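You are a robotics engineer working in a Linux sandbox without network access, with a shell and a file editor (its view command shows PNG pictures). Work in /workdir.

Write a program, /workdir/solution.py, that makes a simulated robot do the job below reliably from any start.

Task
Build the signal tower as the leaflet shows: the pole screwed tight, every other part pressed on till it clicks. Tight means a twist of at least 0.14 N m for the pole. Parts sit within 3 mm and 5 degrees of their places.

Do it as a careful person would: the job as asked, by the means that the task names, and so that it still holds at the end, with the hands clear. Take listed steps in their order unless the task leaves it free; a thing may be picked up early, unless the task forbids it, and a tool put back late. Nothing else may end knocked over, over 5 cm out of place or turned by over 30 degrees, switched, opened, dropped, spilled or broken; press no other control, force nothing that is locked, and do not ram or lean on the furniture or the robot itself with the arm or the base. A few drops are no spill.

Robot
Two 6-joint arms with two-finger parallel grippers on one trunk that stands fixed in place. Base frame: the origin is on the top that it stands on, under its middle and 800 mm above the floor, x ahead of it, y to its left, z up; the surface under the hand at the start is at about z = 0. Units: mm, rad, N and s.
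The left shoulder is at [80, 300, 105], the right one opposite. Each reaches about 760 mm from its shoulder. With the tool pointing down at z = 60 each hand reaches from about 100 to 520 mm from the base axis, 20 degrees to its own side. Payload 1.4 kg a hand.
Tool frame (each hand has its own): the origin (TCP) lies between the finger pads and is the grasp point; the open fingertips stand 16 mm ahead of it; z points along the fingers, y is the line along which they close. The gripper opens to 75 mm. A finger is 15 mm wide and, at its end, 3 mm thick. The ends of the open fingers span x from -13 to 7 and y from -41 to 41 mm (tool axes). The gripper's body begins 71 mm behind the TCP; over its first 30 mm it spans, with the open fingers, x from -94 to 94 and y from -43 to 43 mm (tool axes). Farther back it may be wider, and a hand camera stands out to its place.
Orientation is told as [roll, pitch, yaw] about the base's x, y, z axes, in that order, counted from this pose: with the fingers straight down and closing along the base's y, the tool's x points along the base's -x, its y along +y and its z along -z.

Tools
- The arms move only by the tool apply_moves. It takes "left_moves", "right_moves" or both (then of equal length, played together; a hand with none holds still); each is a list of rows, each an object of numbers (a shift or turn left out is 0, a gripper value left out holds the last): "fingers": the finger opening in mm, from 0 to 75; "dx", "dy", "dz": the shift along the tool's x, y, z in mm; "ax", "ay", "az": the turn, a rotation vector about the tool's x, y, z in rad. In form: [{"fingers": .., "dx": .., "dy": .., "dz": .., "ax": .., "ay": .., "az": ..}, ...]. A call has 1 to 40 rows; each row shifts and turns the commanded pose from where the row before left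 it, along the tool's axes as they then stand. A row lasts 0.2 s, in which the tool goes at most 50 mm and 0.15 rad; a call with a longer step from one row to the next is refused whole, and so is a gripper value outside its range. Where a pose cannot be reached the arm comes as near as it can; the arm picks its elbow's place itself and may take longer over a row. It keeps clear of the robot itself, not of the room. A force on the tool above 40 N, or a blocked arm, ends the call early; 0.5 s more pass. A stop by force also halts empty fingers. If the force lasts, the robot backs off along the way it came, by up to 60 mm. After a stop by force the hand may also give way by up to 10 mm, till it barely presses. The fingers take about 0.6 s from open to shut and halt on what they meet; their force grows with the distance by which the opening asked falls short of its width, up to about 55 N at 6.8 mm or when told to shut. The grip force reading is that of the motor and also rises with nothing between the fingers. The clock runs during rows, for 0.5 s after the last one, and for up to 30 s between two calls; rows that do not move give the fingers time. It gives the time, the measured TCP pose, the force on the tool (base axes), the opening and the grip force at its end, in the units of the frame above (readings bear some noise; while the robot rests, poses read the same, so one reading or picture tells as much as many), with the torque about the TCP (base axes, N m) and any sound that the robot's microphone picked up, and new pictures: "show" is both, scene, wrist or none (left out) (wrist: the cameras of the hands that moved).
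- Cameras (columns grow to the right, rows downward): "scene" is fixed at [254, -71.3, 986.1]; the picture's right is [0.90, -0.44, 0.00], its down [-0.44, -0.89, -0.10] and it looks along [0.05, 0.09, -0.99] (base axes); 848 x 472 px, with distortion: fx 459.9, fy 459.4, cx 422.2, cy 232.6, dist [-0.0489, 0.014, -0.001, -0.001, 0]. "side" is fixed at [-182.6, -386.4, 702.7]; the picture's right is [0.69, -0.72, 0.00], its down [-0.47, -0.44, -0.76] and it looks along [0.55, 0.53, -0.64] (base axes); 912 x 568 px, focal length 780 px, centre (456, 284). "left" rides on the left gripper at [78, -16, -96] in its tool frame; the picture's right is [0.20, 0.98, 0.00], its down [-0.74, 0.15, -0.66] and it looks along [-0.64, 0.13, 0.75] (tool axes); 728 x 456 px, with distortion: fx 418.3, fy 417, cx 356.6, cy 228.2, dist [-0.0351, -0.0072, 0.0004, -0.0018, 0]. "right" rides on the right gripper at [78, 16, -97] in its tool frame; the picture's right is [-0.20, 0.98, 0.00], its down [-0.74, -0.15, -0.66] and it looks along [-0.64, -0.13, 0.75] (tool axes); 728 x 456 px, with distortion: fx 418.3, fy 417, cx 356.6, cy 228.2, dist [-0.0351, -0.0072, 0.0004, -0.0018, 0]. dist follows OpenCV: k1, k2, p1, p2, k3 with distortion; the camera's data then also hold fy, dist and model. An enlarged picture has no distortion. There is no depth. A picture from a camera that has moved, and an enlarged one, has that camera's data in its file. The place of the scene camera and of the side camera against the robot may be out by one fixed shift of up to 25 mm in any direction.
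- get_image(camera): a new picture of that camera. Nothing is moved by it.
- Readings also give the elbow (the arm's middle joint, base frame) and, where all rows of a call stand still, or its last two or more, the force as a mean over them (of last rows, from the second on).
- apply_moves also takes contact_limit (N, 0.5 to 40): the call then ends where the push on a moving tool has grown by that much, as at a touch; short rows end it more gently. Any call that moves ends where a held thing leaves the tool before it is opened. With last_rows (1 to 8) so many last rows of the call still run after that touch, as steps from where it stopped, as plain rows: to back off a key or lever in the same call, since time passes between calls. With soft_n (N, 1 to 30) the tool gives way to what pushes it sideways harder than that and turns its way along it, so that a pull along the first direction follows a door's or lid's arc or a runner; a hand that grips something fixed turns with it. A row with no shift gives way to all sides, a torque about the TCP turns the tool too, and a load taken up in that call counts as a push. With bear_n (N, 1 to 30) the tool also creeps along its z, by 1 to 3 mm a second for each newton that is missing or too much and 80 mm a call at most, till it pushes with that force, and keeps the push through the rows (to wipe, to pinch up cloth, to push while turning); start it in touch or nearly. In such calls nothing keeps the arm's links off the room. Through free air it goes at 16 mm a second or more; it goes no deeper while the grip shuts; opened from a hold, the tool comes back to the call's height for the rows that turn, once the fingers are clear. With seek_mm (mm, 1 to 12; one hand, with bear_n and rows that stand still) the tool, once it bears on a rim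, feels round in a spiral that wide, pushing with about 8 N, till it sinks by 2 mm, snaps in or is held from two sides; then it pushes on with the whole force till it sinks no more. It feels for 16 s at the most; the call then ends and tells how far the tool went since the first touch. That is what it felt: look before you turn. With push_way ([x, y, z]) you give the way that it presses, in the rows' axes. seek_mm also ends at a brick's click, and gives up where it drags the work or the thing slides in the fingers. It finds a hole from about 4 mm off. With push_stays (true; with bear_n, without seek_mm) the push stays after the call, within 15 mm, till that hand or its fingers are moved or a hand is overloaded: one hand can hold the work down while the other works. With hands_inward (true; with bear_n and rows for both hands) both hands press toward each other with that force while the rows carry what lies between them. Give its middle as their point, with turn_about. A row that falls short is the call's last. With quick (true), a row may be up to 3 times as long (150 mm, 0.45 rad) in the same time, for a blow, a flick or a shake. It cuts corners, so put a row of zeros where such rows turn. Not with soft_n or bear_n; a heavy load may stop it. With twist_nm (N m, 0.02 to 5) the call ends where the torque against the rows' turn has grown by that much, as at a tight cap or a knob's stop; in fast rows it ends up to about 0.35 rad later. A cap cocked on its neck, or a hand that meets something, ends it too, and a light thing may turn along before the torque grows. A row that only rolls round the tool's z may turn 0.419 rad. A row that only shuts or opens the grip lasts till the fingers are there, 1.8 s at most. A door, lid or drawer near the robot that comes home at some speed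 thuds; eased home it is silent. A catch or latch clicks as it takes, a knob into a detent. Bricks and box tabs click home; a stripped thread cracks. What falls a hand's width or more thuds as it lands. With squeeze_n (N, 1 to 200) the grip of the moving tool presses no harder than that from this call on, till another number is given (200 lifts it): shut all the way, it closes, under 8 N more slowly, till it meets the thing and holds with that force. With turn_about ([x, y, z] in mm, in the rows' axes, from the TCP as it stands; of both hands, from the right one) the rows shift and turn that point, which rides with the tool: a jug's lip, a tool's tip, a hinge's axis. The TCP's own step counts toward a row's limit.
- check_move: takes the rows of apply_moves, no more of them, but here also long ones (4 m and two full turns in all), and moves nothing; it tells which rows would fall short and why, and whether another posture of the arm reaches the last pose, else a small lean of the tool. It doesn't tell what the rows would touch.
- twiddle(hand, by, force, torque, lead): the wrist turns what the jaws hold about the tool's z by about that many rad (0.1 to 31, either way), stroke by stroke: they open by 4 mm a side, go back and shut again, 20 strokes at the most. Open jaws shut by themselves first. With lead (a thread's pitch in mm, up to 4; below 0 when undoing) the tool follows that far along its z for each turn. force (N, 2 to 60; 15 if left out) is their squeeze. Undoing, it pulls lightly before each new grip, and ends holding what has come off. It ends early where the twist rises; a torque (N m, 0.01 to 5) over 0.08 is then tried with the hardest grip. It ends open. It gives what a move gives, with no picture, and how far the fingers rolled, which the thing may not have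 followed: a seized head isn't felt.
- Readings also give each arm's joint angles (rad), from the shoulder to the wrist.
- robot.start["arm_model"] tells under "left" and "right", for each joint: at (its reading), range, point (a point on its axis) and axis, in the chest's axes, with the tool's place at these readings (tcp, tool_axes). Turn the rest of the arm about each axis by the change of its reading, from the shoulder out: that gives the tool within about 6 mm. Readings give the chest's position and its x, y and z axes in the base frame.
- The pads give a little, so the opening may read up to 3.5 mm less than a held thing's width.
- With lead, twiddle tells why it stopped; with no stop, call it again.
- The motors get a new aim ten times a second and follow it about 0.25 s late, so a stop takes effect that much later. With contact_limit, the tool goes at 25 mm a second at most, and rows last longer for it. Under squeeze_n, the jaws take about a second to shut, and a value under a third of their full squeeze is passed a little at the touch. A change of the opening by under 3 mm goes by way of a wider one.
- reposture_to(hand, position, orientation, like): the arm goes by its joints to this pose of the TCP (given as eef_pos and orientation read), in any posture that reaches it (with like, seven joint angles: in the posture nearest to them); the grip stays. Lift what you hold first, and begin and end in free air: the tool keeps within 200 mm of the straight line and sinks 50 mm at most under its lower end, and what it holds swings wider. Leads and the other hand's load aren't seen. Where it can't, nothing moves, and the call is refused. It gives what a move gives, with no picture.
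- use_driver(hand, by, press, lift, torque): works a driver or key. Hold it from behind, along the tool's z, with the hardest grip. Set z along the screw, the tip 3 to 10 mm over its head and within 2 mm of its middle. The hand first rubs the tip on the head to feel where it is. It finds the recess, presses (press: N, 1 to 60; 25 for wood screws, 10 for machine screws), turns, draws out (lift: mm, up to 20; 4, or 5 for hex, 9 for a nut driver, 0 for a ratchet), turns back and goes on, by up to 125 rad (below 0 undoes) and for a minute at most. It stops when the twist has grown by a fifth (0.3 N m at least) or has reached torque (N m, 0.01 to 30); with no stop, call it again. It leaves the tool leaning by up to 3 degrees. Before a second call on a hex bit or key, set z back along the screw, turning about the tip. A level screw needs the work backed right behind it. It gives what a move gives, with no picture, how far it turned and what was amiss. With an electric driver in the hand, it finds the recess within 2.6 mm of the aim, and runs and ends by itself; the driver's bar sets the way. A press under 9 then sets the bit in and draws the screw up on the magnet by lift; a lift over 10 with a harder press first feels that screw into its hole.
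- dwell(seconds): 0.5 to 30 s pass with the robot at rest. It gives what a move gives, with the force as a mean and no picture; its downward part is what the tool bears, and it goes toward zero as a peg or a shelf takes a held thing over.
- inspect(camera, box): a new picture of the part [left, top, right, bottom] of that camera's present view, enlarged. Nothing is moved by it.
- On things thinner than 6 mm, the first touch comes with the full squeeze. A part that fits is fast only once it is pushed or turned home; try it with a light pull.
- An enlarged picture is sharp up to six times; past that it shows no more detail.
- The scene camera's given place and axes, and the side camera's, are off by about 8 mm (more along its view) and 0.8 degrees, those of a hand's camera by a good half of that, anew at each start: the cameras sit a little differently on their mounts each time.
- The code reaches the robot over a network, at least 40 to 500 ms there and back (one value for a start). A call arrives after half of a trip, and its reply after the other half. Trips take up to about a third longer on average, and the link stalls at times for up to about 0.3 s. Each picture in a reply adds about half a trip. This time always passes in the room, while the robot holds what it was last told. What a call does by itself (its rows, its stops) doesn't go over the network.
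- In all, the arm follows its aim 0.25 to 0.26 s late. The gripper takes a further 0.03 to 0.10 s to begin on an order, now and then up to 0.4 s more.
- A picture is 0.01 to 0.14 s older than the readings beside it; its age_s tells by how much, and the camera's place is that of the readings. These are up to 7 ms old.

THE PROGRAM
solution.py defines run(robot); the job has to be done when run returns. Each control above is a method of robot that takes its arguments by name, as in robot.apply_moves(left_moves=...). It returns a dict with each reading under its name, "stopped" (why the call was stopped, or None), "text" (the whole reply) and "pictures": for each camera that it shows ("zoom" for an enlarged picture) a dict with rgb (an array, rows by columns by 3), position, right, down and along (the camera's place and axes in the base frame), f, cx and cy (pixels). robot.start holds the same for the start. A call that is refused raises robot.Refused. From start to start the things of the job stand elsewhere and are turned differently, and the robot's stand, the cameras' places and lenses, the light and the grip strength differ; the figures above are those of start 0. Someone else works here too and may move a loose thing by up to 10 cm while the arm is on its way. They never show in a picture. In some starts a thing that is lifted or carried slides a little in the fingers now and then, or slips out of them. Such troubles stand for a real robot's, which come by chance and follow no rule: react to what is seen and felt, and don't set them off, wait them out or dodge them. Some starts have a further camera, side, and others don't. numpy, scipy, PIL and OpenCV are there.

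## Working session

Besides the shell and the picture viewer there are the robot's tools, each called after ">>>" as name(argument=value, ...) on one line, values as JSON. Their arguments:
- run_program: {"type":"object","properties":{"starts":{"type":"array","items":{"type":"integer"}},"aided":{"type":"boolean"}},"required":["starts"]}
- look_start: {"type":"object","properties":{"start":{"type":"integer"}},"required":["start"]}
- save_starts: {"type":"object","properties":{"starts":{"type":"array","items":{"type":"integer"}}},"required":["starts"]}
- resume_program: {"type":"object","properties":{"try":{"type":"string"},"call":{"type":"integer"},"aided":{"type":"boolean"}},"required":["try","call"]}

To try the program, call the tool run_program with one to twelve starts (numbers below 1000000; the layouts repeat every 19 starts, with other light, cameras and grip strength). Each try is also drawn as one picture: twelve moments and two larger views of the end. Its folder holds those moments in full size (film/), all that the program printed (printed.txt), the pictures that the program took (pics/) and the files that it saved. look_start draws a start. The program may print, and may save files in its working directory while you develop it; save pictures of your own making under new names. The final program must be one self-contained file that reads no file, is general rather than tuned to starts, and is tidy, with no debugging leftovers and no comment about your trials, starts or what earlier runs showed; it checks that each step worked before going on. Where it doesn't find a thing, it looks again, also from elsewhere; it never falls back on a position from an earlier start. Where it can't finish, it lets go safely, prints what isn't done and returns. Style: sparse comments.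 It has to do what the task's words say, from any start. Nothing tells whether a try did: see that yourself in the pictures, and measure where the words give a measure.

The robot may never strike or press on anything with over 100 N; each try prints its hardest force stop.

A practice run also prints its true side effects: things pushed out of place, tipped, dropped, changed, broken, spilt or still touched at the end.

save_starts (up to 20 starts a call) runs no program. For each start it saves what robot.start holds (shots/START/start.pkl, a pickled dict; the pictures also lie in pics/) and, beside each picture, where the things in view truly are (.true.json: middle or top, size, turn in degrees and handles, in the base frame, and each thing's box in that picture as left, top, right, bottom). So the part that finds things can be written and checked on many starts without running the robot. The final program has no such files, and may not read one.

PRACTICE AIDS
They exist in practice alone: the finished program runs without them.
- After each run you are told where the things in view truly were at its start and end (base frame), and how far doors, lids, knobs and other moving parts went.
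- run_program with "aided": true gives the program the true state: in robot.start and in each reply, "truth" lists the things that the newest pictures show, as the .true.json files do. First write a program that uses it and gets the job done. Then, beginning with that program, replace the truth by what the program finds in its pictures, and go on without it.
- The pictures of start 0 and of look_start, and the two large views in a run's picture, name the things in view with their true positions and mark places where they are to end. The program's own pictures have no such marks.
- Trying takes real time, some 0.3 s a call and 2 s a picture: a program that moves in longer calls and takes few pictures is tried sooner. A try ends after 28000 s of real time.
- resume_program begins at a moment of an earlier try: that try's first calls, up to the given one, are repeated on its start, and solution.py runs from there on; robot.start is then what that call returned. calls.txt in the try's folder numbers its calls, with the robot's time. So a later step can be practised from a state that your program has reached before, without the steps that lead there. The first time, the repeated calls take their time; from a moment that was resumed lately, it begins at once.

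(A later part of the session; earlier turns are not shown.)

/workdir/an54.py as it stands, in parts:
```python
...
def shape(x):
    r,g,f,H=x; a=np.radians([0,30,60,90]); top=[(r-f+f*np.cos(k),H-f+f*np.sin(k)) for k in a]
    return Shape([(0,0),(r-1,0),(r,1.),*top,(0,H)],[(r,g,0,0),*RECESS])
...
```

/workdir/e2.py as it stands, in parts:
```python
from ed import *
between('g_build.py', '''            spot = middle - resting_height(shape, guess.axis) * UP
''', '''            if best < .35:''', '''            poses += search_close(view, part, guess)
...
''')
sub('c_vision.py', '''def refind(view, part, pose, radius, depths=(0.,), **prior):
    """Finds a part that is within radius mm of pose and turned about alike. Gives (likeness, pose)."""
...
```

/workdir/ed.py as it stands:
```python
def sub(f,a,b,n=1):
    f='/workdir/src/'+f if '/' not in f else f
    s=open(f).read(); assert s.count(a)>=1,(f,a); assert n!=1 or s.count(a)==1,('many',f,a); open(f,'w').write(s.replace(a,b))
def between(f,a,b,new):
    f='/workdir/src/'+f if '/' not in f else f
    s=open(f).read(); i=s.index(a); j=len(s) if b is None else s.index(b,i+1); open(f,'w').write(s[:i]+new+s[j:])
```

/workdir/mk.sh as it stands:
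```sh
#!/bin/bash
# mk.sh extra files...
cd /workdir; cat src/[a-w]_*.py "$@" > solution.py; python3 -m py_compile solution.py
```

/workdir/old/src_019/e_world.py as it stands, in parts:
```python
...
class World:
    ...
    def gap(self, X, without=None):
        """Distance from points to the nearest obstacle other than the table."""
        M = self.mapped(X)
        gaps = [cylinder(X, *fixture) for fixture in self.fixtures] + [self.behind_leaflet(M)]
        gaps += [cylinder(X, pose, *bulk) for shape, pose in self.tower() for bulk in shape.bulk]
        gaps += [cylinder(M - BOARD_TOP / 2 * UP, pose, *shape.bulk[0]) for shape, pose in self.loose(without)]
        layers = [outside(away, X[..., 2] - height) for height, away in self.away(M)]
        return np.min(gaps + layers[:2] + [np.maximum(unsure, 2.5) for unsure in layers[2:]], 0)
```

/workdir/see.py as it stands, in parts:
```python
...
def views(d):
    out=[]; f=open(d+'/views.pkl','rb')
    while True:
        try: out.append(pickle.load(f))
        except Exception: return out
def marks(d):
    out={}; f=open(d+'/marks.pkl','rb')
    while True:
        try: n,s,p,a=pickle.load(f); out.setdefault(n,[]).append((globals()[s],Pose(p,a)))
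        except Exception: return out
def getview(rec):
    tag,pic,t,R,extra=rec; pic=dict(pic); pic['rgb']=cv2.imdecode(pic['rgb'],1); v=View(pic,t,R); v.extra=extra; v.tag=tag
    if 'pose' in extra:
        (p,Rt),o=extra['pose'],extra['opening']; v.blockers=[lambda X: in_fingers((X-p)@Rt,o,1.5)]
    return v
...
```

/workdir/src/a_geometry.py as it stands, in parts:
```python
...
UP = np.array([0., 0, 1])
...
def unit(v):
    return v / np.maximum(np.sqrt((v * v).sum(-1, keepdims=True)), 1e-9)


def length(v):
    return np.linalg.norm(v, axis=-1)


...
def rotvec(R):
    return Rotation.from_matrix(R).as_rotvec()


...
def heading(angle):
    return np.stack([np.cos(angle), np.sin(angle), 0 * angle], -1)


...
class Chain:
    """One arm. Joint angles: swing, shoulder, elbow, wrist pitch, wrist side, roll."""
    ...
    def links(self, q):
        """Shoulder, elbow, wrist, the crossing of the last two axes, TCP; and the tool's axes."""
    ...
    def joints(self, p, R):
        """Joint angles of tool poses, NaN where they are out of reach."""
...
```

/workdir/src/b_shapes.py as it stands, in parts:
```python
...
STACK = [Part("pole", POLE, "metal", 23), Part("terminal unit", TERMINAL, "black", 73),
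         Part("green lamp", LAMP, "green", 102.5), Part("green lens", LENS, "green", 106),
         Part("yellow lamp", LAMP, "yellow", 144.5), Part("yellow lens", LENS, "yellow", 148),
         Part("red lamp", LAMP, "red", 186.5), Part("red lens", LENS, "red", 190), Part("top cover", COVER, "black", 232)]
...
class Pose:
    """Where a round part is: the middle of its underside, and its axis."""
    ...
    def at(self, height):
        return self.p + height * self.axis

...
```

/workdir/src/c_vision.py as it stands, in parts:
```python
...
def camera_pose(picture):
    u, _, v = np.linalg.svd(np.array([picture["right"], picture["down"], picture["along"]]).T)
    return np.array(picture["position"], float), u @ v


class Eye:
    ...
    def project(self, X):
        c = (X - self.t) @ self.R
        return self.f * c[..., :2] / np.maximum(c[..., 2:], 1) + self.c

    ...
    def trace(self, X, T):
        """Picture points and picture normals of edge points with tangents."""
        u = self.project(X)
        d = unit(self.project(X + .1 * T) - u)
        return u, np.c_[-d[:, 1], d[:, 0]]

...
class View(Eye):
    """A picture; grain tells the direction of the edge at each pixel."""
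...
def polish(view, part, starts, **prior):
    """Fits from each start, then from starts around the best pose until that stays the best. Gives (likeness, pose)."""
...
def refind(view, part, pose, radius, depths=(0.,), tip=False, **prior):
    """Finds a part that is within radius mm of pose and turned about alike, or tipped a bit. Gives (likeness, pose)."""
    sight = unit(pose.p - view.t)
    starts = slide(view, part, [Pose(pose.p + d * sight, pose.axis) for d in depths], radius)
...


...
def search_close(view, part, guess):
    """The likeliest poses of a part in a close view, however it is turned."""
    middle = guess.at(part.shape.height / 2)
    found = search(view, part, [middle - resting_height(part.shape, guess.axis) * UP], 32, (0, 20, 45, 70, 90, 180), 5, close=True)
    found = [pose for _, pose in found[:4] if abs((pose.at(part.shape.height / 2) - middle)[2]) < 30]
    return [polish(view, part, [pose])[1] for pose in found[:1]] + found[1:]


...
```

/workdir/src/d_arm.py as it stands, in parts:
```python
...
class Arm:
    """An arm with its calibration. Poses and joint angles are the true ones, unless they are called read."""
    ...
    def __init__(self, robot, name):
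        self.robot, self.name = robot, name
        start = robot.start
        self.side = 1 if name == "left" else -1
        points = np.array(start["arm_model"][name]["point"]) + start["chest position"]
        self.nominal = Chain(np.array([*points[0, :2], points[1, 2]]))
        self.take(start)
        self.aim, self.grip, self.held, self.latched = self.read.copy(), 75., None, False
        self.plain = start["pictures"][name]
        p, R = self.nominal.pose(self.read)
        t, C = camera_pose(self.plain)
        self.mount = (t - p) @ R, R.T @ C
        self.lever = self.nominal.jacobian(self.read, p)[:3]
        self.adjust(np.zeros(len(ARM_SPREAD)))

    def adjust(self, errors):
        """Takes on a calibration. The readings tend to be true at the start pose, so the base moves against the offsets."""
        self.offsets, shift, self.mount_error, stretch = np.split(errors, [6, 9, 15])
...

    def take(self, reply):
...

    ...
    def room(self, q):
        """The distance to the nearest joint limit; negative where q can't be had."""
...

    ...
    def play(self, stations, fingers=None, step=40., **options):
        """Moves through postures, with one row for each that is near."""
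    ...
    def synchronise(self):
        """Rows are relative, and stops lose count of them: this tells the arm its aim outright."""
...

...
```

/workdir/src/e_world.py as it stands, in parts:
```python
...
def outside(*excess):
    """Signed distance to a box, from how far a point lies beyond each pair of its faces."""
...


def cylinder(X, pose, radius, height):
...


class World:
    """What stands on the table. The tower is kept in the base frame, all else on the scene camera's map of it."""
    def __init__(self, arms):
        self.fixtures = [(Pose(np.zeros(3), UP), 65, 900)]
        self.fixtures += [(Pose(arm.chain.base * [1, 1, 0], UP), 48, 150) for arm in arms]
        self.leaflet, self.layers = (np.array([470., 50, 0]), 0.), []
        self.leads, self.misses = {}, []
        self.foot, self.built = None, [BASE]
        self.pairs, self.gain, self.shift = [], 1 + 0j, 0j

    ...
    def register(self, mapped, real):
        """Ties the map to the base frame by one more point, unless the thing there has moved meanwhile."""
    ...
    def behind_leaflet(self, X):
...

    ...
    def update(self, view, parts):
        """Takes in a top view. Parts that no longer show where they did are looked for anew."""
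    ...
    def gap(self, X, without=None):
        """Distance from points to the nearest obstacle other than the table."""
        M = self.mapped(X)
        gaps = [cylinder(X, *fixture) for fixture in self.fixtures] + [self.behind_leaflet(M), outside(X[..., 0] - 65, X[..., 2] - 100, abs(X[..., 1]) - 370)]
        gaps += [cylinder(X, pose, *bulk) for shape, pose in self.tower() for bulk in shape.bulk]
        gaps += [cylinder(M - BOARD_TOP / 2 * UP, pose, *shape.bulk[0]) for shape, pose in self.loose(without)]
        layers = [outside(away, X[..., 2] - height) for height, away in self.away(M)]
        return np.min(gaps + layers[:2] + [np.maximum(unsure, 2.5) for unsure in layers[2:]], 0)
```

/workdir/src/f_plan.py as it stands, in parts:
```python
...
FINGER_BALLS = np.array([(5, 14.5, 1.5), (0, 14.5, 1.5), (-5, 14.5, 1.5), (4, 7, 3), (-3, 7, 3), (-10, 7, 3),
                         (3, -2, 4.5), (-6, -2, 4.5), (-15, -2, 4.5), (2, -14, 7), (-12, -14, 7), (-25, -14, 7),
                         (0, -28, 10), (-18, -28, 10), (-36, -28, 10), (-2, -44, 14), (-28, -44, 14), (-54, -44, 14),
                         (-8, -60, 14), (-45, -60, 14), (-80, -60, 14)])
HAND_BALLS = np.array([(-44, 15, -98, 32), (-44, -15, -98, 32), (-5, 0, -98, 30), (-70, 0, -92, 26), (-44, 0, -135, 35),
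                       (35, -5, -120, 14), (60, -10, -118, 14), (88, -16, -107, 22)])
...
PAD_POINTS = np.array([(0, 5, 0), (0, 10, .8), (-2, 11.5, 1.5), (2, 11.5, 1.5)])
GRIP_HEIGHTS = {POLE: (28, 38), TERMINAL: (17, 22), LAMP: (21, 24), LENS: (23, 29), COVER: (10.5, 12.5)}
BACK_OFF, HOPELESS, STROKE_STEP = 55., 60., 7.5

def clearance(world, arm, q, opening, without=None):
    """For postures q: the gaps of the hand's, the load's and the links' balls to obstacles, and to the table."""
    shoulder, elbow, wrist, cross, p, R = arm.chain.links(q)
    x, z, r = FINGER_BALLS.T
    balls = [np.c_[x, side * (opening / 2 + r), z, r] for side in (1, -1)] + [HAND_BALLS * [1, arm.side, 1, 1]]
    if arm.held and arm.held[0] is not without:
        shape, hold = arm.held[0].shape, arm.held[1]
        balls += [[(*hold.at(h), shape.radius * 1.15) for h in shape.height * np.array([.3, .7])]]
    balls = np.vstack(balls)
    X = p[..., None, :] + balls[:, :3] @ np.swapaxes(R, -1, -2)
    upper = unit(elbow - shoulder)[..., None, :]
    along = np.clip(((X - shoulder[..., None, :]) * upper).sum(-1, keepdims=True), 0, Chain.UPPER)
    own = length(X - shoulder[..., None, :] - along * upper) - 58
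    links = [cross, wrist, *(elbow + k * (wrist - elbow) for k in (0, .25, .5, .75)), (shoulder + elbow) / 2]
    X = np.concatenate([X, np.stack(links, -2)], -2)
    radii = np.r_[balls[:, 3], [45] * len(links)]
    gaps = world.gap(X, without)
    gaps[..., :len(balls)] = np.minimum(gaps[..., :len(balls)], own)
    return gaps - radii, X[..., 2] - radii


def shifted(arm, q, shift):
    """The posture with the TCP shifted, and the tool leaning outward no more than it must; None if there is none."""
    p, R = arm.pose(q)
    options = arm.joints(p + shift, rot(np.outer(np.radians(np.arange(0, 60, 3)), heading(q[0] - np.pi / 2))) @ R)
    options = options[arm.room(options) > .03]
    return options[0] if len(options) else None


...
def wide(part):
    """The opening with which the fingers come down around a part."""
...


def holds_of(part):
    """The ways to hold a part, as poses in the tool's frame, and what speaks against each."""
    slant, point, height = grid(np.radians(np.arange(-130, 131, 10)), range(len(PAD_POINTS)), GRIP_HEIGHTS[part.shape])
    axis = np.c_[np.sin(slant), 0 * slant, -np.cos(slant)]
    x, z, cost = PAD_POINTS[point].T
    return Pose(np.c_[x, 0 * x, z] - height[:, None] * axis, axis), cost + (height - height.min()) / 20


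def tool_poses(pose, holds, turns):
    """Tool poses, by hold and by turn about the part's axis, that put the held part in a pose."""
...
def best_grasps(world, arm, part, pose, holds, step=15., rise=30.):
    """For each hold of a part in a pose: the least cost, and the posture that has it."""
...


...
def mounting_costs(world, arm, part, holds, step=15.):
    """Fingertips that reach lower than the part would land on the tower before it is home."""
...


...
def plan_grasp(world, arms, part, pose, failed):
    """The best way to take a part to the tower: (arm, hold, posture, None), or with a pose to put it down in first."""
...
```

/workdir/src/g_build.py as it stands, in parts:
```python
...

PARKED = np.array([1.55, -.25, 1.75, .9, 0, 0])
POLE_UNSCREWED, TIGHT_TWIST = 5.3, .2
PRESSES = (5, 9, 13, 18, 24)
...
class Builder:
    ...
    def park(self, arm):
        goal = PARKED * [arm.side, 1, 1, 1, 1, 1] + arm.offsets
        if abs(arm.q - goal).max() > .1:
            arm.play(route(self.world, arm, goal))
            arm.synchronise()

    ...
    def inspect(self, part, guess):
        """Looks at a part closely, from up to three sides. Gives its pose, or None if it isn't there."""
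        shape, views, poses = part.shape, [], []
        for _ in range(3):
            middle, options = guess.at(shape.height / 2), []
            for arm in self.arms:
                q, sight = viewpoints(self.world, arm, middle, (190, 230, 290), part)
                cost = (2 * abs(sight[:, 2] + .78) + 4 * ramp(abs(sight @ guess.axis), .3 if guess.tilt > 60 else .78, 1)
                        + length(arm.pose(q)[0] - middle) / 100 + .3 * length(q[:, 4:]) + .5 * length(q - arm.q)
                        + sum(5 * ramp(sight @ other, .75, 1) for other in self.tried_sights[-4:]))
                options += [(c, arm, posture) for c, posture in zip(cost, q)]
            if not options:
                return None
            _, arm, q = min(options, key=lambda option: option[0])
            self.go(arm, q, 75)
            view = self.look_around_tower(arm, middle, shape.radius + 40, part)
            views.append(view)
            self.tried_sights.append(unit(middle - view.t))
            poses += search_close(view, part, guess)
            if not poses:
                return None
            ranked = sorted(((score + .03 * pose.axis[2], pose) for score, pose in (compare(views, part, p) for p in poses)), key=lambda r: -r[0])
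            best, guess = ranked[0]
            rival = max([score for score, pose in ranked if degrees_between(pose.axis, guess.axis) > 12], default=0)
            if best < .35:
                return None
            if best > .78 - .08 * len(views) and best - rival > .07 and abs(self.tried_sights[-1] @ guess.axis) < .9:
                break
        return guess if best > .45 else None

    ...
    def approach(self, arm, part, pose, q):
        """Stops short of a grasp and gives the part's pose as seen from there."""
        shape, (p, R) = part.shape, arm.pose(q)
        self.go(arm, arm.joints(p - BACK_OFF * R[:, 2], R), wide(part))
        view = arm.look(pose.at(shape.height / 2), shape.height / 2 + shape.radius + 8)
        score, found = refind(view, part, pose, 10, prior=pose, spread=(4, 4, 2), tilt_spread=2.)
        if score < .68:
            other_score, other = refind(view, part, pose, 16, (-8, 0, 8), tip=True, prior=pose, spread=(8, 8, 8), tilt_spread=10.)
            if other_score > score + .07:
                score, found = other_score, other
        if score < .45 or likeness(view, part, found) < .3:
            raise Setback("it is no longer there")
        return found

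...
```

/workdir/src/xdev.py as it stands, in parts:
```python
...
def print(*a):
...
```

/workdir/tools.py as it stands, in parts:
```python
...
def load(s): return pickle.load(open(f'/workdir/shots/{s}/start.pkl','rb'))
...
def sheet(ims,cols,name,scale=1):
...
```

```bash
cd /workdir && export OMP_NUM_THREADS=1 OPENBLAS_NUM_THREADS=1; cat > e3.py <<'EOF'
from ed import *
sub('c_vision.py', '''    return [polish(view, part, [pose])[1] for pose in found[:1]] + found[1:]
''', '''    return [refind(view, part, guess, 25, tip=True)[1]] + [polish(view, part, [pose])[1] for pose in found[:1]] + found[1:]
''')
sub('g_build.py', '''            if not poses:
                return None
            ranked''', '''            ranked''')
sub('g_build.py', '''PARKED = np.array([1.55, -.25, 1.75, .9, 0, 0])
''', '')
sub('g_build.py', '''goal = PARKED * [arm.side, 1, 1, 1, 1, 1] + arm.offsets''', '''goal = arm.parked + arm.offsets''')
sub('d_arm.py', '''        self.take(start)
''', '''        self.parked = np.array([self.side * 1.55, -.25, 1.75, .9, 0, 0])
        self.take(start)
''')
sub('e_world.py', '''        self.leaflet, self.layers =''', '''        self.parked = {arm.side: (Pose(shoulder, unit(elbow - shoulder)), 60, Chain.UPPER + 60)
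                       for arm in arms for shoulder, elbow, *_ in [arm.chain.links(arm.parked)]}
        self.leaflet, self.layers =''')
sub('f_plan.py', '''    gaps = world.gap(X, without)
''', '''    gaps = np.minimum(world.gap(X, without), cylinder(X, *world.parked[-arm.side]))
''')
sub('g_build.py', '''            if other_score > score + .07:''', '''            if other_score > score + .03:''')
EOF
python e3.py; cat > off.py <<'EOF'
from see import *
def offline(d, n=0):
    s=int(d.split('start')[1])
    class Rb: start=load(s%19)
    arms=[Arm(Rb,'left'),Arm(Rb,'right')]; w=World(arms)
    V=views(d); v=getview(V[n]); w.update(v,STACK)
    return w,arms,V
def slant(h): return round(float(np.degrees(np.arctan2(h.axis[0], -h.axis[2]))), 1)
def show_plan(w,arms,part,pose):
    try: arm,hold,q,st=plan_grasp(w,arms,part,pose,[])
    except Setback as e: print(part.name,e); return
    print(part.name, pose.at(part.shape.height/2).round(), round(pose.tilt), arm.name,'slant',slant(hold),hold.p,'q',np.degrees(q).round(),'pick',best_grasps(w,arm,part,pose,hold)[0],'mount',mounting_costs(w,arm,part,hold)[0],st and ('staging',st.p,st.axis))
    return arm,hold,q,st
EOF
cat > an63.py <<'EOF'
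from off import *
w,arms,V=offline('runs/022_start16'); M=marks('runs/022_start16')
pose=M[37][0][1]; pose=Pose(pose.p*[1,1,0]+12.4*UP,pose.axis)
arm,hold,q,st=show_plan(w,arms,STACK[0],pose)
g,l=clearance(w,arm,q,wide(STACK[0]),STACK[0]); print(g.round())
print(os.popen('grep "plan pole" runs/022_start16/trace.txt').read())
EOF
sed -i '1a import os' an63.py; python an63.py
```

```text
pole [147. 287.  12.] 91 right slant -120.0 [34.91  0.   -7.5 ] q [ 76.  53.  57.  46.  35. 103.] pick [71.87] mount [inf] ('staging', array([355.5 , -26.85,  12.35]), array([-0.5 ,  0.87,  0.  ]))
[12. 16. 20.  7. 14. 20.  2. 11. 19. -0. 13. 25.  5. 17. 33. -5. 20. 35.  8. 40. 21. 12. 16. 22. 13. 19. 21. 18. 24. 20. 26. 26. 14. 36. 24.  9. 41. 18. -3. 40. 12. -9.
 25. 44. 30. 24. 50. 45. 41. 23. 57. 59. 28. 22. 43. 84. 40.]
  plan pole 2.0s right slant -120.0 [34.9  0.  -7.5] q [ 76.  42.  83.  17.  39. 102.] pick [2.2] mount [inf] ('staging', array([360. , -51. ,  12.3]), array([0., 1., 0.]))
  plan pole 1.4s right slant -120.0 [24.2  0.  -4. ] q [ 76.  55.  51.  51.  36. 104.] pick [4.2] mount [inf] ('staging', array([360. , -51. ,  12.3]), array([0., 1., 0.]))
```

```bash
cd /workdir && export OMP_NUM_THREADS=1 OPENBLAS_NUM_THREADS=1; cat exp_self.py | head -60; cat > e4.py <<'EOF'
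from ed import *
sub('f_plan.py', '''POLE: (28, 38),''', '''POLE: (28, 38, 16),''')
sub('f_plan.py', '''np.arange(-130, 131, 10)''', '''np.arange(-150, 151, 10)''')
sub('f_plan.py', '''cost + (height - height.min()) / 20''', '''cost + abs(height - height[0]) / 12''')
EOF
python e4.py; python an63.py; cat > an64.py <<'EOF'
from off import *
w,arms,V=offline('runs/022_start16'); a=arms[1]
e=V[32][4]; p,R=a.nominal.pose(e['read'])
for d in (0,20,27,30):
    q=a.joints(p+d*R[:,2],R); 
    shoulder, elbow, wrist, cross, pp, RR = a.chain.links(q)
    x, z, r = FINGER_BALLS.T
    balls = np.vstack([np.c_[x, side * (40 / 2 + r), z, r] for side in (1, -1)] + [HAND_BALLS * [1, a.side, 1, 1]])
    X=pp+balls[:,:3]@RR.T
    for name,g in (('fix',cylinder(X,*w.fixtures[1])),('park',cylinder(X,*w.parked[1]))):
        g=g-balls[:,3]; i=g.argmin(); print(d,pp.round(),name,g[i].round(1),balls[i],X[i].round())
print(e['pose'][0]+27*e['pose'][1][:,2])
EOF
python an64.py
```

```text
import pickle
def run(robot):
    rng = np.random.default_rng(0); log = []
    arms = [Arm(robot, "left"), Arm(robot, "right")]
    PARK = np.array([1.55, -.25, 1.75, .9, 0, 0])
    for k, arm in enumerate(arms):
        other = arms[1 - k]
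        other.play([PARK * [other.side, 1, 1, 1, 1, 1]]); other.synchronise()
        home = np.array([-.6 * arm.side, .1, 1.7, 1.2, 0, 0]); arm.play([home]); arm.synchronise()
        n = 0
        while n < (500 if k == 0 else 150):
            q = rng.uniform(Chain.LOW + .05, Chain.HIGH - .05); q[0] = -arm.side * rng.uniform(-.6, 2.0); q[4] *= .75
            p, R = arm.pose(q)
            near = min(length((p - arm.chain.base)[:2]), length(p[:2]))
            if not (5 < p[2] < 260 and R[2, 2] < -.2 and near < 230 and p[0] > 20): continue
            n += 1
            aims = np.linspace(arm.aim, q, 41); p, R = arm.nominal.pose(aims)
            steps = np.c_[np.einsum("nij,ni->nj", R[:-1], np.diff(p, axis=0)), rotvec(R[:-1].transpose(0, 2, 1) @ R[1:])]
            rows = [dict(zip(("dx", "dy", "dz", "ax", "ay", "az"), row.tolist())) for row in steps]
            rows[0]["fingers"] = 75. if n % 2 else 35.
            try: r = robot.check_move(**{arm.name + "_moves": rows}); text = r["text"]
            except robot.Refused as e: text = "REFUSED " + str(e)
            log.append((arm.name, aims, rows[0]["fingers"], text))
            if n < 6 and k == 0: print(text[:400])
        pickle.dump(log, open("self.pkl", "wb"))
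pole [147. 287.  12.] 91 right slant -120.0 [34.91  0.   -7.5 ] q [ 76.  53.  57.  46.  35. 103.] pick [71.87] mount [inf] ('staging', array([355.5 , -26.85,  12.35]), array([-0.5 ,  0.87,  0.  ]))
[12. 16. 20.  7. 14. 20.  2. 11. 19. -0. 13. 25.  5. 17. 33. -5. 20. 35.  8. 40. 21. 12. 16. 22. 13. 19. 21. 18. 24. 20. 26. 26. 14. 36. 24.  9. 41. 18. -3. 40. 12. -9.
 25. 44. 30. 24. 50. 45. 41. 23. 57. 59. 28. 22. 43. 84. 40.]
  plan pole 2.0s right slant -120.0 [34.9  0.  -7.5] q [ 76.  42.  83.  17.  39. 102.] pick [2.2] mount [inf] ('staging', array([360. , -51. ,  12.3]), array([0., 1., 0.]))
  plan pole 1.4s right slant -120.0 [24.2  0.  -4. ] q [ 76.  55.  51.  51.  36. 104.] pick [4.2] mount [inf] ('staging', array([360. , -51. ,  12.3]), array([0., 1., 0.]))

0 [154. 262.  82.] fix 27.9 [-54. -34. -44.  14.] [123. 236. 148.]
0 [154. 262.  82.] park 20.9 [-54. -34. -44.  14.] [123. 236. 148.]
20 [145. 275.  69.] fix 12.4 [-54. -34. -44.  14.] [114. 249. 136.]
20 [145. 275.  69.] park 7.7 [-54. -34. -44.  14.] [114. 249. 136.]
27 [142. 280.  65.] fix 7.0 [-54. -34. -44.  14.] [111. 253. 131.]
27 [142. 280.  65.] park 3.1 [-54. -34. -44.  14.] [111. 253. 131.]
30 [140. 282.  63.] fix 4.7 [-54. -34. -44.  14.] [110. 255. 129.]
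30 [140. 282.  63.] park 1.1 [-54. -34. -44.  14.] [110. 255. 129.]
[154.1  261.78  51.05]
```

```bash
cd /workdir && export OMP_NUM_THREADS=1 OPENBLAS_NUM_THREADS=1; cat > an65.py <<'EOF'
from off import *
ims=[]
V=views('runs/022_start16')
for n in (34,37):
    v=getview(V[n]); im=np.uint8(np.clip(v.rgb*2.2,0,255))
    for z,r in ((0,48),(50,48),(105,48),(0,30),(50,30)):
        X=np.array([80,300,z])+r*heading(np.arange(0,6.28,.03))
        for u in v.project(X): cv2.circle(im,tuple(int(a) for a in u),1,(255,255,0) if r==48 else (0,255,255),-1)
    ims.append(im)
st=load(16)
for cam in st['pictures']:
    if cam in ('scene','side'):
        p=st['pictures'][cam]; v=View(p,*camera_pose(p)); z=4
        c=v.project(np.array([80,300,60.])).astype(int); x0,y0=max(c[0]-91,0),max(c[1]-57,0)
        im=cv2.resize(np.uint8(np.clip(v.rgb*1.8,0,255))[y0:y0+114,x0:x0+182],None,fx=4,fy=4,interpolation=cv2.INTER_CUBIC)
        for zz,r in ((0,48),(105,48)):
            X=np.array([80,300,zz])+r*heading(np.arange(0,6.28,.03))
            for u in (v.project(X)-[x0,y0]+.5)*4: cv2.circle(im,tuple(int(a) for a in u),1,(255,255,0),-1)
        ims.append(im)
v=getview(V[0]); im=np.uint8(np.clip(v.rgb*2.,0,255))
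for u in v.project(np.array([80,300,0])+48*heading(np.arange(0,6.28,.03))): cv2.circle(im,tuple(int(a) for a in u),1,(255,255,0),-1)
ims.append(cv2.resize(im[522:750,100:464],None,fx=2,fy=2))
sheet(ims,2,'/workdir/v/see.png',1)
EOF
python an65.py
```

```text
(no output)
```

View /workdir/v/see.png

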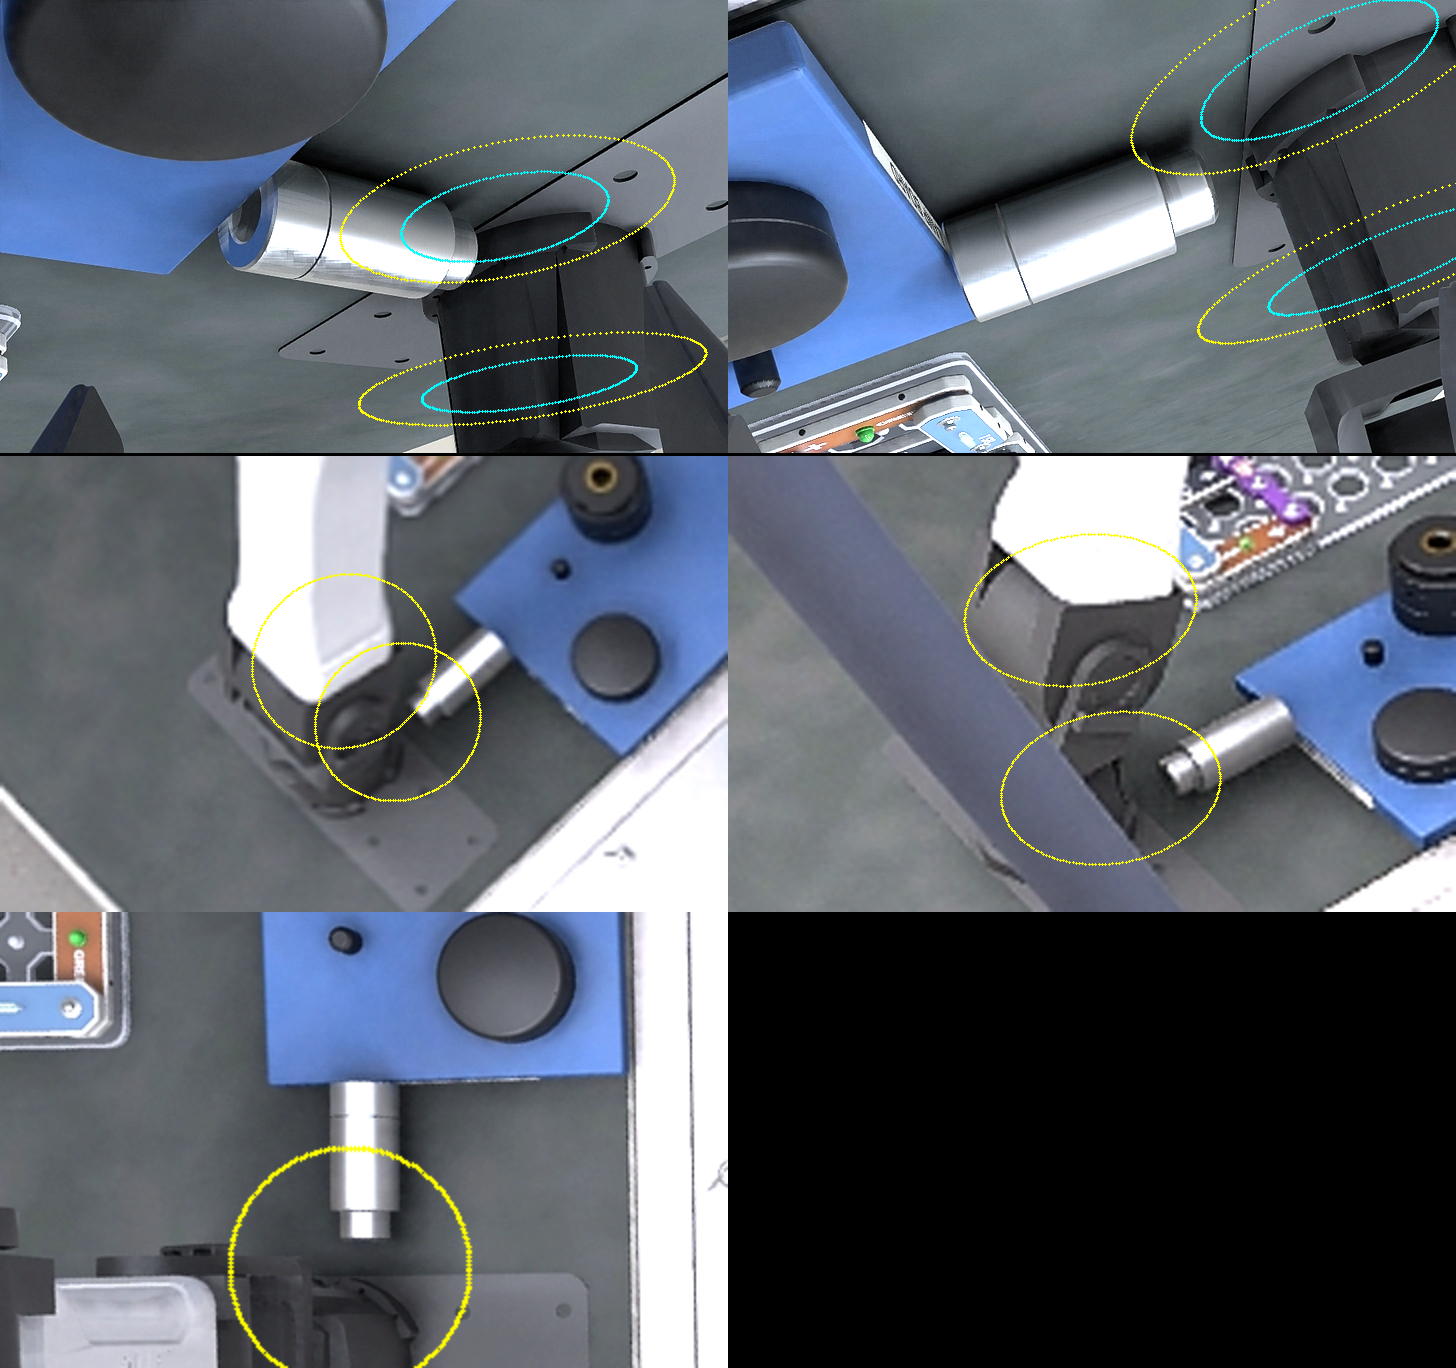

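```bash
cd /workdir && export OMP_NUM_THREADS=1 OPENBLAS_NUM_THREADS=1; cat > e5.py <<'EOF'
from ed import *
between('f_plan.py', 'def clearance(', 'def shifted(', '''def placed(chain, q, balls):
    """The middles of the hand's balls, then of those that fill the links; and the upper arm."""
    shoulder, elbow, wrist, cross, p, R = chain.links(q)
    links = [cross, wrist, *(elbow + k * (wrist - elbow) for k in (0, .25, .5, .75)), (shoulder + elbow) / 2]
    X = np.concatenate([p[..., None, :] + balls[:, :3] @ np.swapaxes(R, -1, -2), np.stack(links, -2)], -2)
    return X, shoulder[..., None, :], unit(elbow - shoulder)[..., None, :]


def clearance(world, arm, q, opening, without=None):
    """For postures q: the gaps of the hand's, the load's and the links' balls to obstacles, and to the table.

    The robot's own guard against itself goes by the readings and needs little margin, so its gaps count threefold.
    """
    x, z, r = FINGER_BALLS.T
    balls = [np.c_[x, side * (opening / 2 + r), z, r] for side in (1, -1)] + [HAND_BALLS * [1, arm.side, 1, 1]]
    if arm.held and arm.held[0] is not without:
        shape, hold = arm.held[0].shape, arm.held[1]
        balls += [[(*hold.at(h), shape.radius * 1.15) for h in shape.height * np.array([.3, .7])]]
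    balls = np.vstack(balls)
    X, shoulder, upper = placed(arm.nominal, q - arm.offsets, balls)
    radii = np.r_[balls[:, 3], [45] * (X.shape[-2] - len(balls))]
    own = length(X - shoulder - upper * np.clip(((X - shoulder) * upper).sum(-1, keepdims=True), 0, Chain.UPPER)) - 58
    guard = np.min([own, outside(X[..., 0] - 65, X[..., 2] - 100, abs(X[..., 1]) - 370)], 0)
    guard[..., len(balls):] = np.inf
    guard = np.minimum(guard, cylinder(X, *world.parked[-arm.side]))
    X = placed(arm.chain, q, balls)[0]
    return np.minimum(world.gap(X, without) - radii, 3 * (guard - radii)), X[..., 2] - radii


''')
sub('e_world.py', ''' + [self.behind_leaflet(M), outside(X[..., 0] - 65, X[..., 2] - 100, abs(X[..., 1]) - 370)]''', ''' + [self.behind_leaflet(M)]''')
sub('e_world.py', '''UP), 48, 150) for arm in arms]''', '''UP), 44, 150) for arm in arms]''')
EOF
python e5.py; cat > an63.py <<'EOF'
from off import *
w,arms,V=offline('runs/022_start16'); M=marks('runs/022_start16')
print(arms[0].nominal.base)
pose=M[37][0][1]; pose=Pose(pose.p*[1,1,0]+12.4*UP,pose.axis)
for off in (0, V[37][4]['q']-V[37][4]['read']):
    arms[1].adjust(np.r_[off+np.zeros(6),np.zeros(10)])
    arm,hold,q,st=show_plan(w,arms,STACK[0],pose)
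    g,l=clearance(w,arm,q,wide(STACK[0]),STACK[0]); print(g.round())
EOF
python an63.py
```

```text
[ 60.  300.  105.1]
pole [147. 287.  12.] 91 right slant -130.0 [ 31.11   0.   -12.93] q [ 73.  61.  45.  57.  45. 109.] pick [76.6] mount [inf] ('staging', array([380.  ,  89.  ,  12.35]), array([0., 1., 0.]))
[ 12.  16.  20.   7.  13.  18.   0.   8.  16.  -3.   9.  21.  -0.  12.  27. -13.  11.  36.   2.  31.  54.  12.  16.  21.  13.  19.  25.  16.  23.  27.  24.  32.  25.
  32.  36.  23.  38.  35.  17.  41.  34.  13.  49.  39.  20.  46.  66.  38.  29.   2.  78. 120.  37.  42.  70. 114.  48.]
pole no hand can get at itTraceback (most recent call last):
  File "/workdir/an63.py", line 7, in <module>
    arm,hold,q,st=show_plan(w,arms,STACK[0],pose)
    ^^^^^^^^^^^^^
TypeError: cannot unpack non-iterable NoneType object
```

```bash
cd /workdir && export OMP_NUM_THREADS=1 OPENBLAS_NUM_THREADS=1; cat > an63.py <<'EOF'
from off import *
w,arms,V=offline('runs/022_start16'); M=marks('runs/022_start16')
part=STACK[0]
pose=M[37][0][1]; pose=Pose(np.array([170.,283,12.4]),unit(pose.axis*[1,1,0])); print(pose.axis)
w.register(w.leads[part][1].at(31),pose.at(31))
off=V[37][4]['q']-V[37][4]['read']; print(np.degrees(off))
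holds,own=holds_of(part)
for o in (0,off):
  arms[1].adjust(np.r_[o+np.zeros(6),np.zeros(10)])
  for park in ([1.55,-.25],[1.55,.3],[2.0,.2],[2.25,.3],None):
    if park:
        sh,el,*_=arms[0].chain.links(np.r_[park,1.75,.9,0,0]); w.parked[1]=(Pose(sh,unit(el-sh)),60,324)
    else: w.parked[1]=(Pose(np.array([0,0,2000.]),UP),1,1)
    for a in arms:
      for step in (15.,5.):
        c,q=best_grasps(w,a,part,pose,holds,step); i=(c+own).argmin()
        if c[i]<500: 
            h=Pose(holds.p[i],holds.axis[i]); g,l=clearance(w,a,q[i],wide(part),part)
            print(park,a.name,step,round(c[i],1),slant(h),h.p,np.degrees(q[i]).round(),'gap',g.min().round(1),g.argmin(),'low',l.min().round(1))
EOF
python an63.py
```

```text
[-1.    0.04 -0.  ]
[-1.43  0.32 -0.02  3.61  3.3  -1.52]
[1.55, -0.25] left 15.0 78.8 100.0 [-39.42  -0.     4.9 ] [-36.  -4. 143.  67.  18.  41.] gap -12.5 38 low -2.8
[1.55, -0.25] left 5.0 65.1 100.0 [-39.42  -0.     4.9 ] [-32.  -9. 144.  66.  16.  35.] gap -15.2 49 low -1.3
[1.55, -0.25] right 15.0 50.7 -130.0 [ 31.11   0.   -12.93] [ 74.  59.  49.  55.  46. 108.] gap 1.1 49 low -3.4
[1.55, -0.25] right 5.0 47.5 -120.0 [15.86  0.    3.5 ] [ 75.  61.  40.  62.  35. 104.] gap -6.4 41 low -1.8
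[1.55, 0.3] left 15.0 78.8 100.0 [-39.42  -0.     4.9 ] [-36.  -4. 143.  67.  18.  41.] gap -12.5 38 low -2.8
[1.55, 0.3] left 5.0 65.1 100.0 [-39.42  -0.     4.9 ] [-32.  -9. 144.  66.  16.  35.] gap -15.2 49 low -1.3
[1.55, 0.3] right 15.0 48.7 -120.0 [26.25  0.   -2.5 ] [ 76.  53.  58.  46.  35. 103.] gap 0.2 41 low -3.3
[1.55, 0.3] right 5.0 42.0 -120.0 [15.86  0.    3.5 ] [ 75.  61.  40.  62.  35. 104.] gap 0.2 15 low -1.8
[2.0, 0.2] left 15.0 78.8 100.0 [-39.42  -0.     4.9 ] [-36.  -4. 143.  67.  18.  41.] gap -12.5 38 low -2.8
[2.0, 0.2] left 5.0 65.1 100.0 [-39.42  -0.     4.9 ] [-32.  -9. 144.  66.  16.  35.] gap -15.2 49 low -1.3
[2.0, 0.2] right 15.0 48.5 -120.0 [26.25  0.   -2.5 ] [ 76.  53.  58.  46.  35. 103.] gap 0.6 41 low -3.3
[2.0, 0.2] right 5.0 42.0 -120.0 [26.25  0.   -2.5 ] [ 76.  60.  43.  59.  34. 103.] gap -4.6 41 low -1.8
[2.25, 0.3] left 15.0 78.8 100.0 [-39.42  -0.     4.9 ] [-36.  -4. 143.  67.  18.  41.] gap -12.5 38 low -2.8
[2.25, 0.3] left 5.0 65.1 100.0 [-39.42  -0.     4.9 ] [-32.  -9. 144.  66.  16.  35.] gap -15.2 49 low -1.3
[2.25, 0.3] right 15.0 48.5 -120.0 [26.25  0.   -2.5 ] [ 76.  53.  58.  46.  35. 103.] gap 0.6 41 low -3.3
[2.25, 0.3] right 5.0 41.8 -120.0 [26.25  0.   -2.5 ] [ 76.  60.  43.  59.  34. 103.] gap -4.4 41 low -1.8
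None left 15.0 78.8 100.0 [-39.42  -0.     4.9 ] [-36.  -4. 143.  67.  18.  41.] gap -12.5 38 low -2.8
None left 5.0 65.1 100.0 [-39.42  -0.     4.9 ] [-32.  -9. 144.  66.  16.  35.] gap -15.2 49 low -1.3
None right 15.0 48.5 -120.0 [26.25  0.   -2.5 ] [ 76.  53.  58.  46.  35. 103.] gap 0.6 41 low -3.3
None right 5.0 41.8 -120.0 [26.25  0.   -2.5 ] [ 76.  60.  43.  59.  34. 103.] gap -4.4 41 low -1.8
[1.55, -0.25] left 15.0 78.8 100.0 [-39.42  -0.     4.9 ] [-36.  -4. 143.  67.  18.  41.] gap -12.5 38 low -2.8
[1.55, -0.25] left 5.0 65.1 100.0 [-39.42  -0.     4.9 ] [-32.  -9. 144.  66.  16.  35.] gap -15.2 49 low -1.3
[1.55, -0.25] right 15.0 88.8 90.0 [-30.   -0.   11.5] [ 78.  50.  64.  37.   5. -81.] gap -35.6 49 low -2.4
[1.55, -0.25] right 5.0 88.8 90.0 [-30.   -0.   11.5] [ 78.  50.  64.  37.   5. -81.] gap -35.6 49 low -2.4
[1.55, 0.3] left 15.0 78.8 100.0 [-39.42  -0.     4.9 ] [-36.  -4. 143.  67.  18.  41.] gap -12.5 38 low -2.8
[1.55, 0.3] left 5.0 65.1 100.0 [-39.42  -0.     4.9 ] [-32.  -9. 144.  66.  16.  35.] gap -15.2 49 low -1.3
[1.55, 0.3] right 15.0 62.2 90.0 [-36.    0.   11.5] [ 78.  50.  64.  36.   5. -82.] gap -6.7 49 low -2.4
[1.55, 0.3] right 5.0 60.4 100.0 [-39.42  -0.     4.9 ] [ 76.  60.  45.  53.  15. -79.] gap -18.1 49 low -1.3
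[2.0, 0.2] left 15.0 78.8 100.0 [-39.42  -0.     4.9 ] [-36.  -4. 143.  67.  18.  41.] gap -12.5 38 low -2.8
[2.0, 0.2] left 5.0 65.1 100.0 [-39.42  -0.     4.9 ] [-32.  -9. 144.  66.  16.  35.] gap -15.2 49 low -1.3
[2.0, 0.2] right 15.0 60.8 -130.0 [23.45  0.   -6.5 ] [ 74.  59.  48.  55.  46. 107.] gap -5.2 41 low -3.4
[2.0, 0.2] right 5.0 60.8 -130.0 [23.45  0.   -6.5 ] [ 74.  59.  48.  55.  46. 107.] gap -5.2 41 low -3.4
[2.25, 0.3] left 15.0 78.8 100.0 [-39.42  -0.     4.9 ] [-36.  -4. 143.  67.  18.  41.] gap -12.5 38 low -2.8
[2.25, 0.3] left 5.0 65.1 100.0 [-39.42  -0.     4.9 ] [-32.  -9. 144.  66.  16.  35.] gap -15.2 49 low -1.3
[2.25, 0.3] right 15.0 57.9 -130.0 [23.45  0.   -6.5 ] [ 74.  59.  48.  55.  46. 107.] gap -0.5 15 low -3.4
[2.25, 0.3] right 5.0 57.9 -130.0 [23.45  0.   -6.5 ] [ 74.  59.  48.  55.  46. 107.] gap -0.5 15 low -3.4
None left 15.0 78.8 100.0 [-39.42  -0.     4.9 ] [-36.  -4. 143.  67.  18.  41.] gap -12.5 38 low -2.8
None left 5.0 65.1 100.0 [-39.42  -0.     4.9 ] [-32.  -9. 144.  66.  16.  35.] gap -15.2 49 low -1.3
None right 15.0 48.5 -120.0 [26.25  0.   -2.5 ] [ 77.  52.  59.  45.  35. 101.] gap 0.6 41 low -3.3
None right 5.0 40.5 -120.0 [15.86  0.    3.5 ] [ 76.  60.  42.  60.  34. 103.] gap 0.2 15 low -1.8
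```

```bash
cd /workdir && export OMP_NUM_THREADS=1 OPENBLAS_NUM_THREADS=1; grep -A2 calibrated runs/022_start16/trace.txt; grep -l "self.pkl" *.py; python - <<'EOF'
import pickle
L=pickle.load(open('/workdir/runs/020_start0/self.pkl','rb'))
import collections,re
c=collections.Counter(re.sub(r'[-\d.]+','N',t)[:150] for *_,t in L); 
for k,v in c.most_common(8): print(v,repr(k))
EOF
```

```text
  calibrated 0.9s foot [229.3  38.8   0. ] truth (array([227.,  39.,  17.]), 0) n 14 worst 2.6
     left [ 0.9 -0.2 -0.4  0.  -1.3 -1.9] [-0.3  1.5  6. ] [-0.4  0.2  0.3] 0.998
     right [-1.4  0.3 -0.   3.6  3.3 -1.5] [ 0.7 -2.1 12.7] [-0.2 -0.2 -0.2] 1.003
an47.py
exp_self.py
431 'every row is in reach'
15 "left hand would fall short: row N, N, N, N, N, N, N (row N: the arm would meet the robot's body; short by N mm and N rad; no clear posture reaches the"
12 "left hand would fall short: row N, N (row N: the arm would meet the robot's body; short by N mm and N rad; no clear posture reaches the last pose from"
12 "left hand would fall short: row N, N, N, N, N, N, N, N, N (row N: the arm would meet the robot's body; short by N mm and N rad; no clear posture reach"
11 "left hand would fall short: row N, N, N, N (row N: the arm would meet the robot's body; short by N mm and N rad; no clear posture reaches the last pos"
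11 "left hand would fall short: row N, N, N, N, N, N, N, N, N, N, N, N, N, N, N (row N: the arm would meet the robot's body; short by N mm and N rad; no c"
11 "left hand would fall short: row N, N, N, N, N (row N: the arm would meet the robot's body; short by N mm and N rad; no clear posture reaches the last "
11 "left hand would fall short: row N, N, N, N, N, N, N, N, N, N (row N: the arm would meet the robot's body; short by N mm and N rad; no clear posture re"
```

```bash
cd /workdir && export OMP_NUM_THREADS=1 OPENBLAS_NUM_THREADS=1; cat > an66.py <<'EOF'
from off import *
w,arms,V=offline('runs/022_start16'); part=STACK[0]
pose=Pose(np.array([170.,283,12.4]),unit(np.array([-1,.04,0])))
w.register(w.leads[part][1].at(31),pose.at(31))
holds,own=holds_of(part); out=[]
for a in arms:
    p,R=tool_poses(pose,holds,np.radians(np.arange(0,360,5.))); q=a.joints(p,R).reshape(-1,6); q=q[a.room(q)>.04]
    x, z, r = FINGER_BALLS.T; op=34
    balls = np.vstack([np.c_[x, side * (op / 2 + r), z, r] for side in (1, -1)] + [HAND_BALLS * [1, a.side, 1, 1]])
    X=placed(a.chain,q,balls)[0]; rad=np.r_[balls[:,3],[45]*7]
    phys=np.minimum(w.gap(X,part),X[...,2])-rad; g=clearance(w,a,q,op,part)[0].min(-1)
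    ok=phys.min(-1)>-.5; q,g=q[ok],g[ok]; o=np.argsort(-g)[:260:2]; print(a.name,ok.sum(),g[o][[0,10,50,-1]])
    out.append(q[o])
pickle.dump(out,open('cand16.pkl','wb'))
EOF
python an66.py; cat > exp_self2.py <<'EOF'

import pickle
def run(robot):
    log = []; cands = pickle.load(open('/workdir/cand16.pkl', 'rb'))
    arms = [Arm(robot, "left"), Arm(robot, "right")]
    for k, parked in ((0, None), (1, [1.55, -.25, 1.75, .9, 0, 0]), (1, [1.55, .25, 1.4, .9, 0, 0]), (1, [2.2, .0, 1.6, .9, 0, 0])):
        arm, other = arms[k], arms[1 - k]
        parked = other.parked if parked is None else np.array(parked)
        other.play([parked]); other.synchronise()
        home = np.array([-.6, .3, 1.7, 1.2, 0, 0]) if k == 0 else np.array([1.0, .5, 1.2, 1.0, 0, 0]); arm.play([home]); arm.synchronise()
        for n, q in enumerate(cands[k]):
            p, R = arm.pose(q); pre = arm.joints(p - 50 * R[:, 2], R)
            if arm.room(pre) < 0: pre = q
            aims = np.r_[np.linspace(arm.aim, pre, 16)[:-1], np.linspace(pre, q, 26)]; p, R = arm.nominal.pose(aims)
            steps = np.c_[np.einsum("nij,ni->nj", R[:-1], np.diff(p, axis=0)), rotvec(R[:-1].transpose(0, 2, 1) @ R[1:])]
            rows = [dict(zip(("dx", "dy", "dz", "ax", "ay", "az"), row.tolist())) for row in steps]
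            rows[0]["fingers"] = 34.
            try: text = robot.check_move(**{arm.name + "_moves": rows})["text"]
            except robot.Refused as e: text = "REFUSED " + str(e)
            log.append((arm.name, aims, parked, text))
        pickle.dump(log, open("self.pkl", "wb"))
EOF
./mk.sh exp_self2.py
```

```text
Traceback (most recent call last):
  File "/workdir/an66.py", line 12, in <module>
    ok=phys.min(-1)>-.5; q,g=q[ok],g[ok]; o=np.argsort(-g)[:260:2]; print(a.name,ok.sum(),g[o][[0,10,50,-1]])
                                                                                          ~~~~^^^^^^^^^^^^^^
IndexError: index 10 is out of bounds for axis 0 with size 10
```

>>> run_program(starts=[16], aided=true)

```text
start 16: the program crashed; ended at 0 s after 0 calls; force stops 0; side effects: none; picture: runs/023_start16/film.png
truly, at the start (base frame, mm): tower foot middle [227.0, 39.0, 17.0], turned -151.0 degrees; pole middle [139.0, 283.0, 12.0], turned -91.0 degrees; terminal unit middle [274.0, 297.0, 31.0], turned 160.0 degrees; green plug-in lamp middle [391.0, 351.0, 16.0], turned -99.0 degrees; green lens middle [307.0, -93.0, 36.0], turned 101.0 degrees; yellow plug-in lamp middle [423.0, 291.0, 28.0], turned 36.0 degrees; yellow lens middle [146.0, -220.0, 25.0], turned 126.0 degrees; red plug-in lamp middle [353.0, 225.0, 28.0], turned 175.0 degrees; red lens middle [451.0, -24.0, 25.0], turned -176.0 degrees; top cover middle [210.0, 224.0, 21.0], turned -89.0 degrees; two-stud link middle [415.0, -290.0, 8.0], turned -34.0 degrees; clear spacer middle [340.0, -295.0, 16.0], turned -90.0 degrees; two-stud link middle [442.0, -271.0, 7.0], turned 10.0 degrees; two-stud link middle [433.0, -335.0, 8.0], turned 178.0 degrees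; clear spacer middle [340.0, -295.0, 9.0], turned -90.0 degrees; white diode module middle [340.0, -351.0, 25.0], turned -90.0 degrees
truly, at the end (base frame, mm): tower foot middle [227.0, 39.0, 17.0], turned -151.0 degrees; pole middle [139.0, 283.0, 12.0], turned -91.0 degrees; terminal unit middle [274.0, 297.0, 31.0], turned 160.0 degrees; green plug-in lamp middle [391.0, 351.0, 16.0], turned -99.0 degrees; green lens middle [307.0, -93.0, 36.0], turned 101.0 degrees; yellow plug-in lamp middle [423.0, 291.0, 28.0], turned 36.0 degrees; yellow lens middle [146.0, -220.0, 25.0], turned 126.0 degrees; red plug-in lamp middle [353.0, 225.0, 28.0], turned 175.0 degrees; red lens middle [451.0, -24.0, 25.0], turned -176.0 degrees; top cover middle [210.0, 224.0, 21.0], turned -89.0 degrees; two-stud link middle [415.0, -290.0, 8.0], turned -34.0 degrees; clear spacer middle [340.0, -295.0, 16.0], turned -90.0 degrees; two-stud link middle [442.0, -271.0, 7.0], turned 10.0 degrees; two-stud link middle [433.0, -335.0, 8.0], turned 178.0 degrees; clear spacer middle [340.0, -295.0, 9.0], turned -90.0 degrees; white diode module middle [340.0, -351.0, 25.0], turned -90.0 degrees
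Traceback (most recent call last):
  File "solution.py", line 1570, in run
    log = []; cands = pickle.load(open('/workdir/cand16.pkl', 'rb'))
                                  ~~~~^^^^^^^^^^^^^^^^^^^^^^^^^^^^^
FileNotFoundError: [Errno 2] No such file or directory: '/workdir/cand16.pkl'
```

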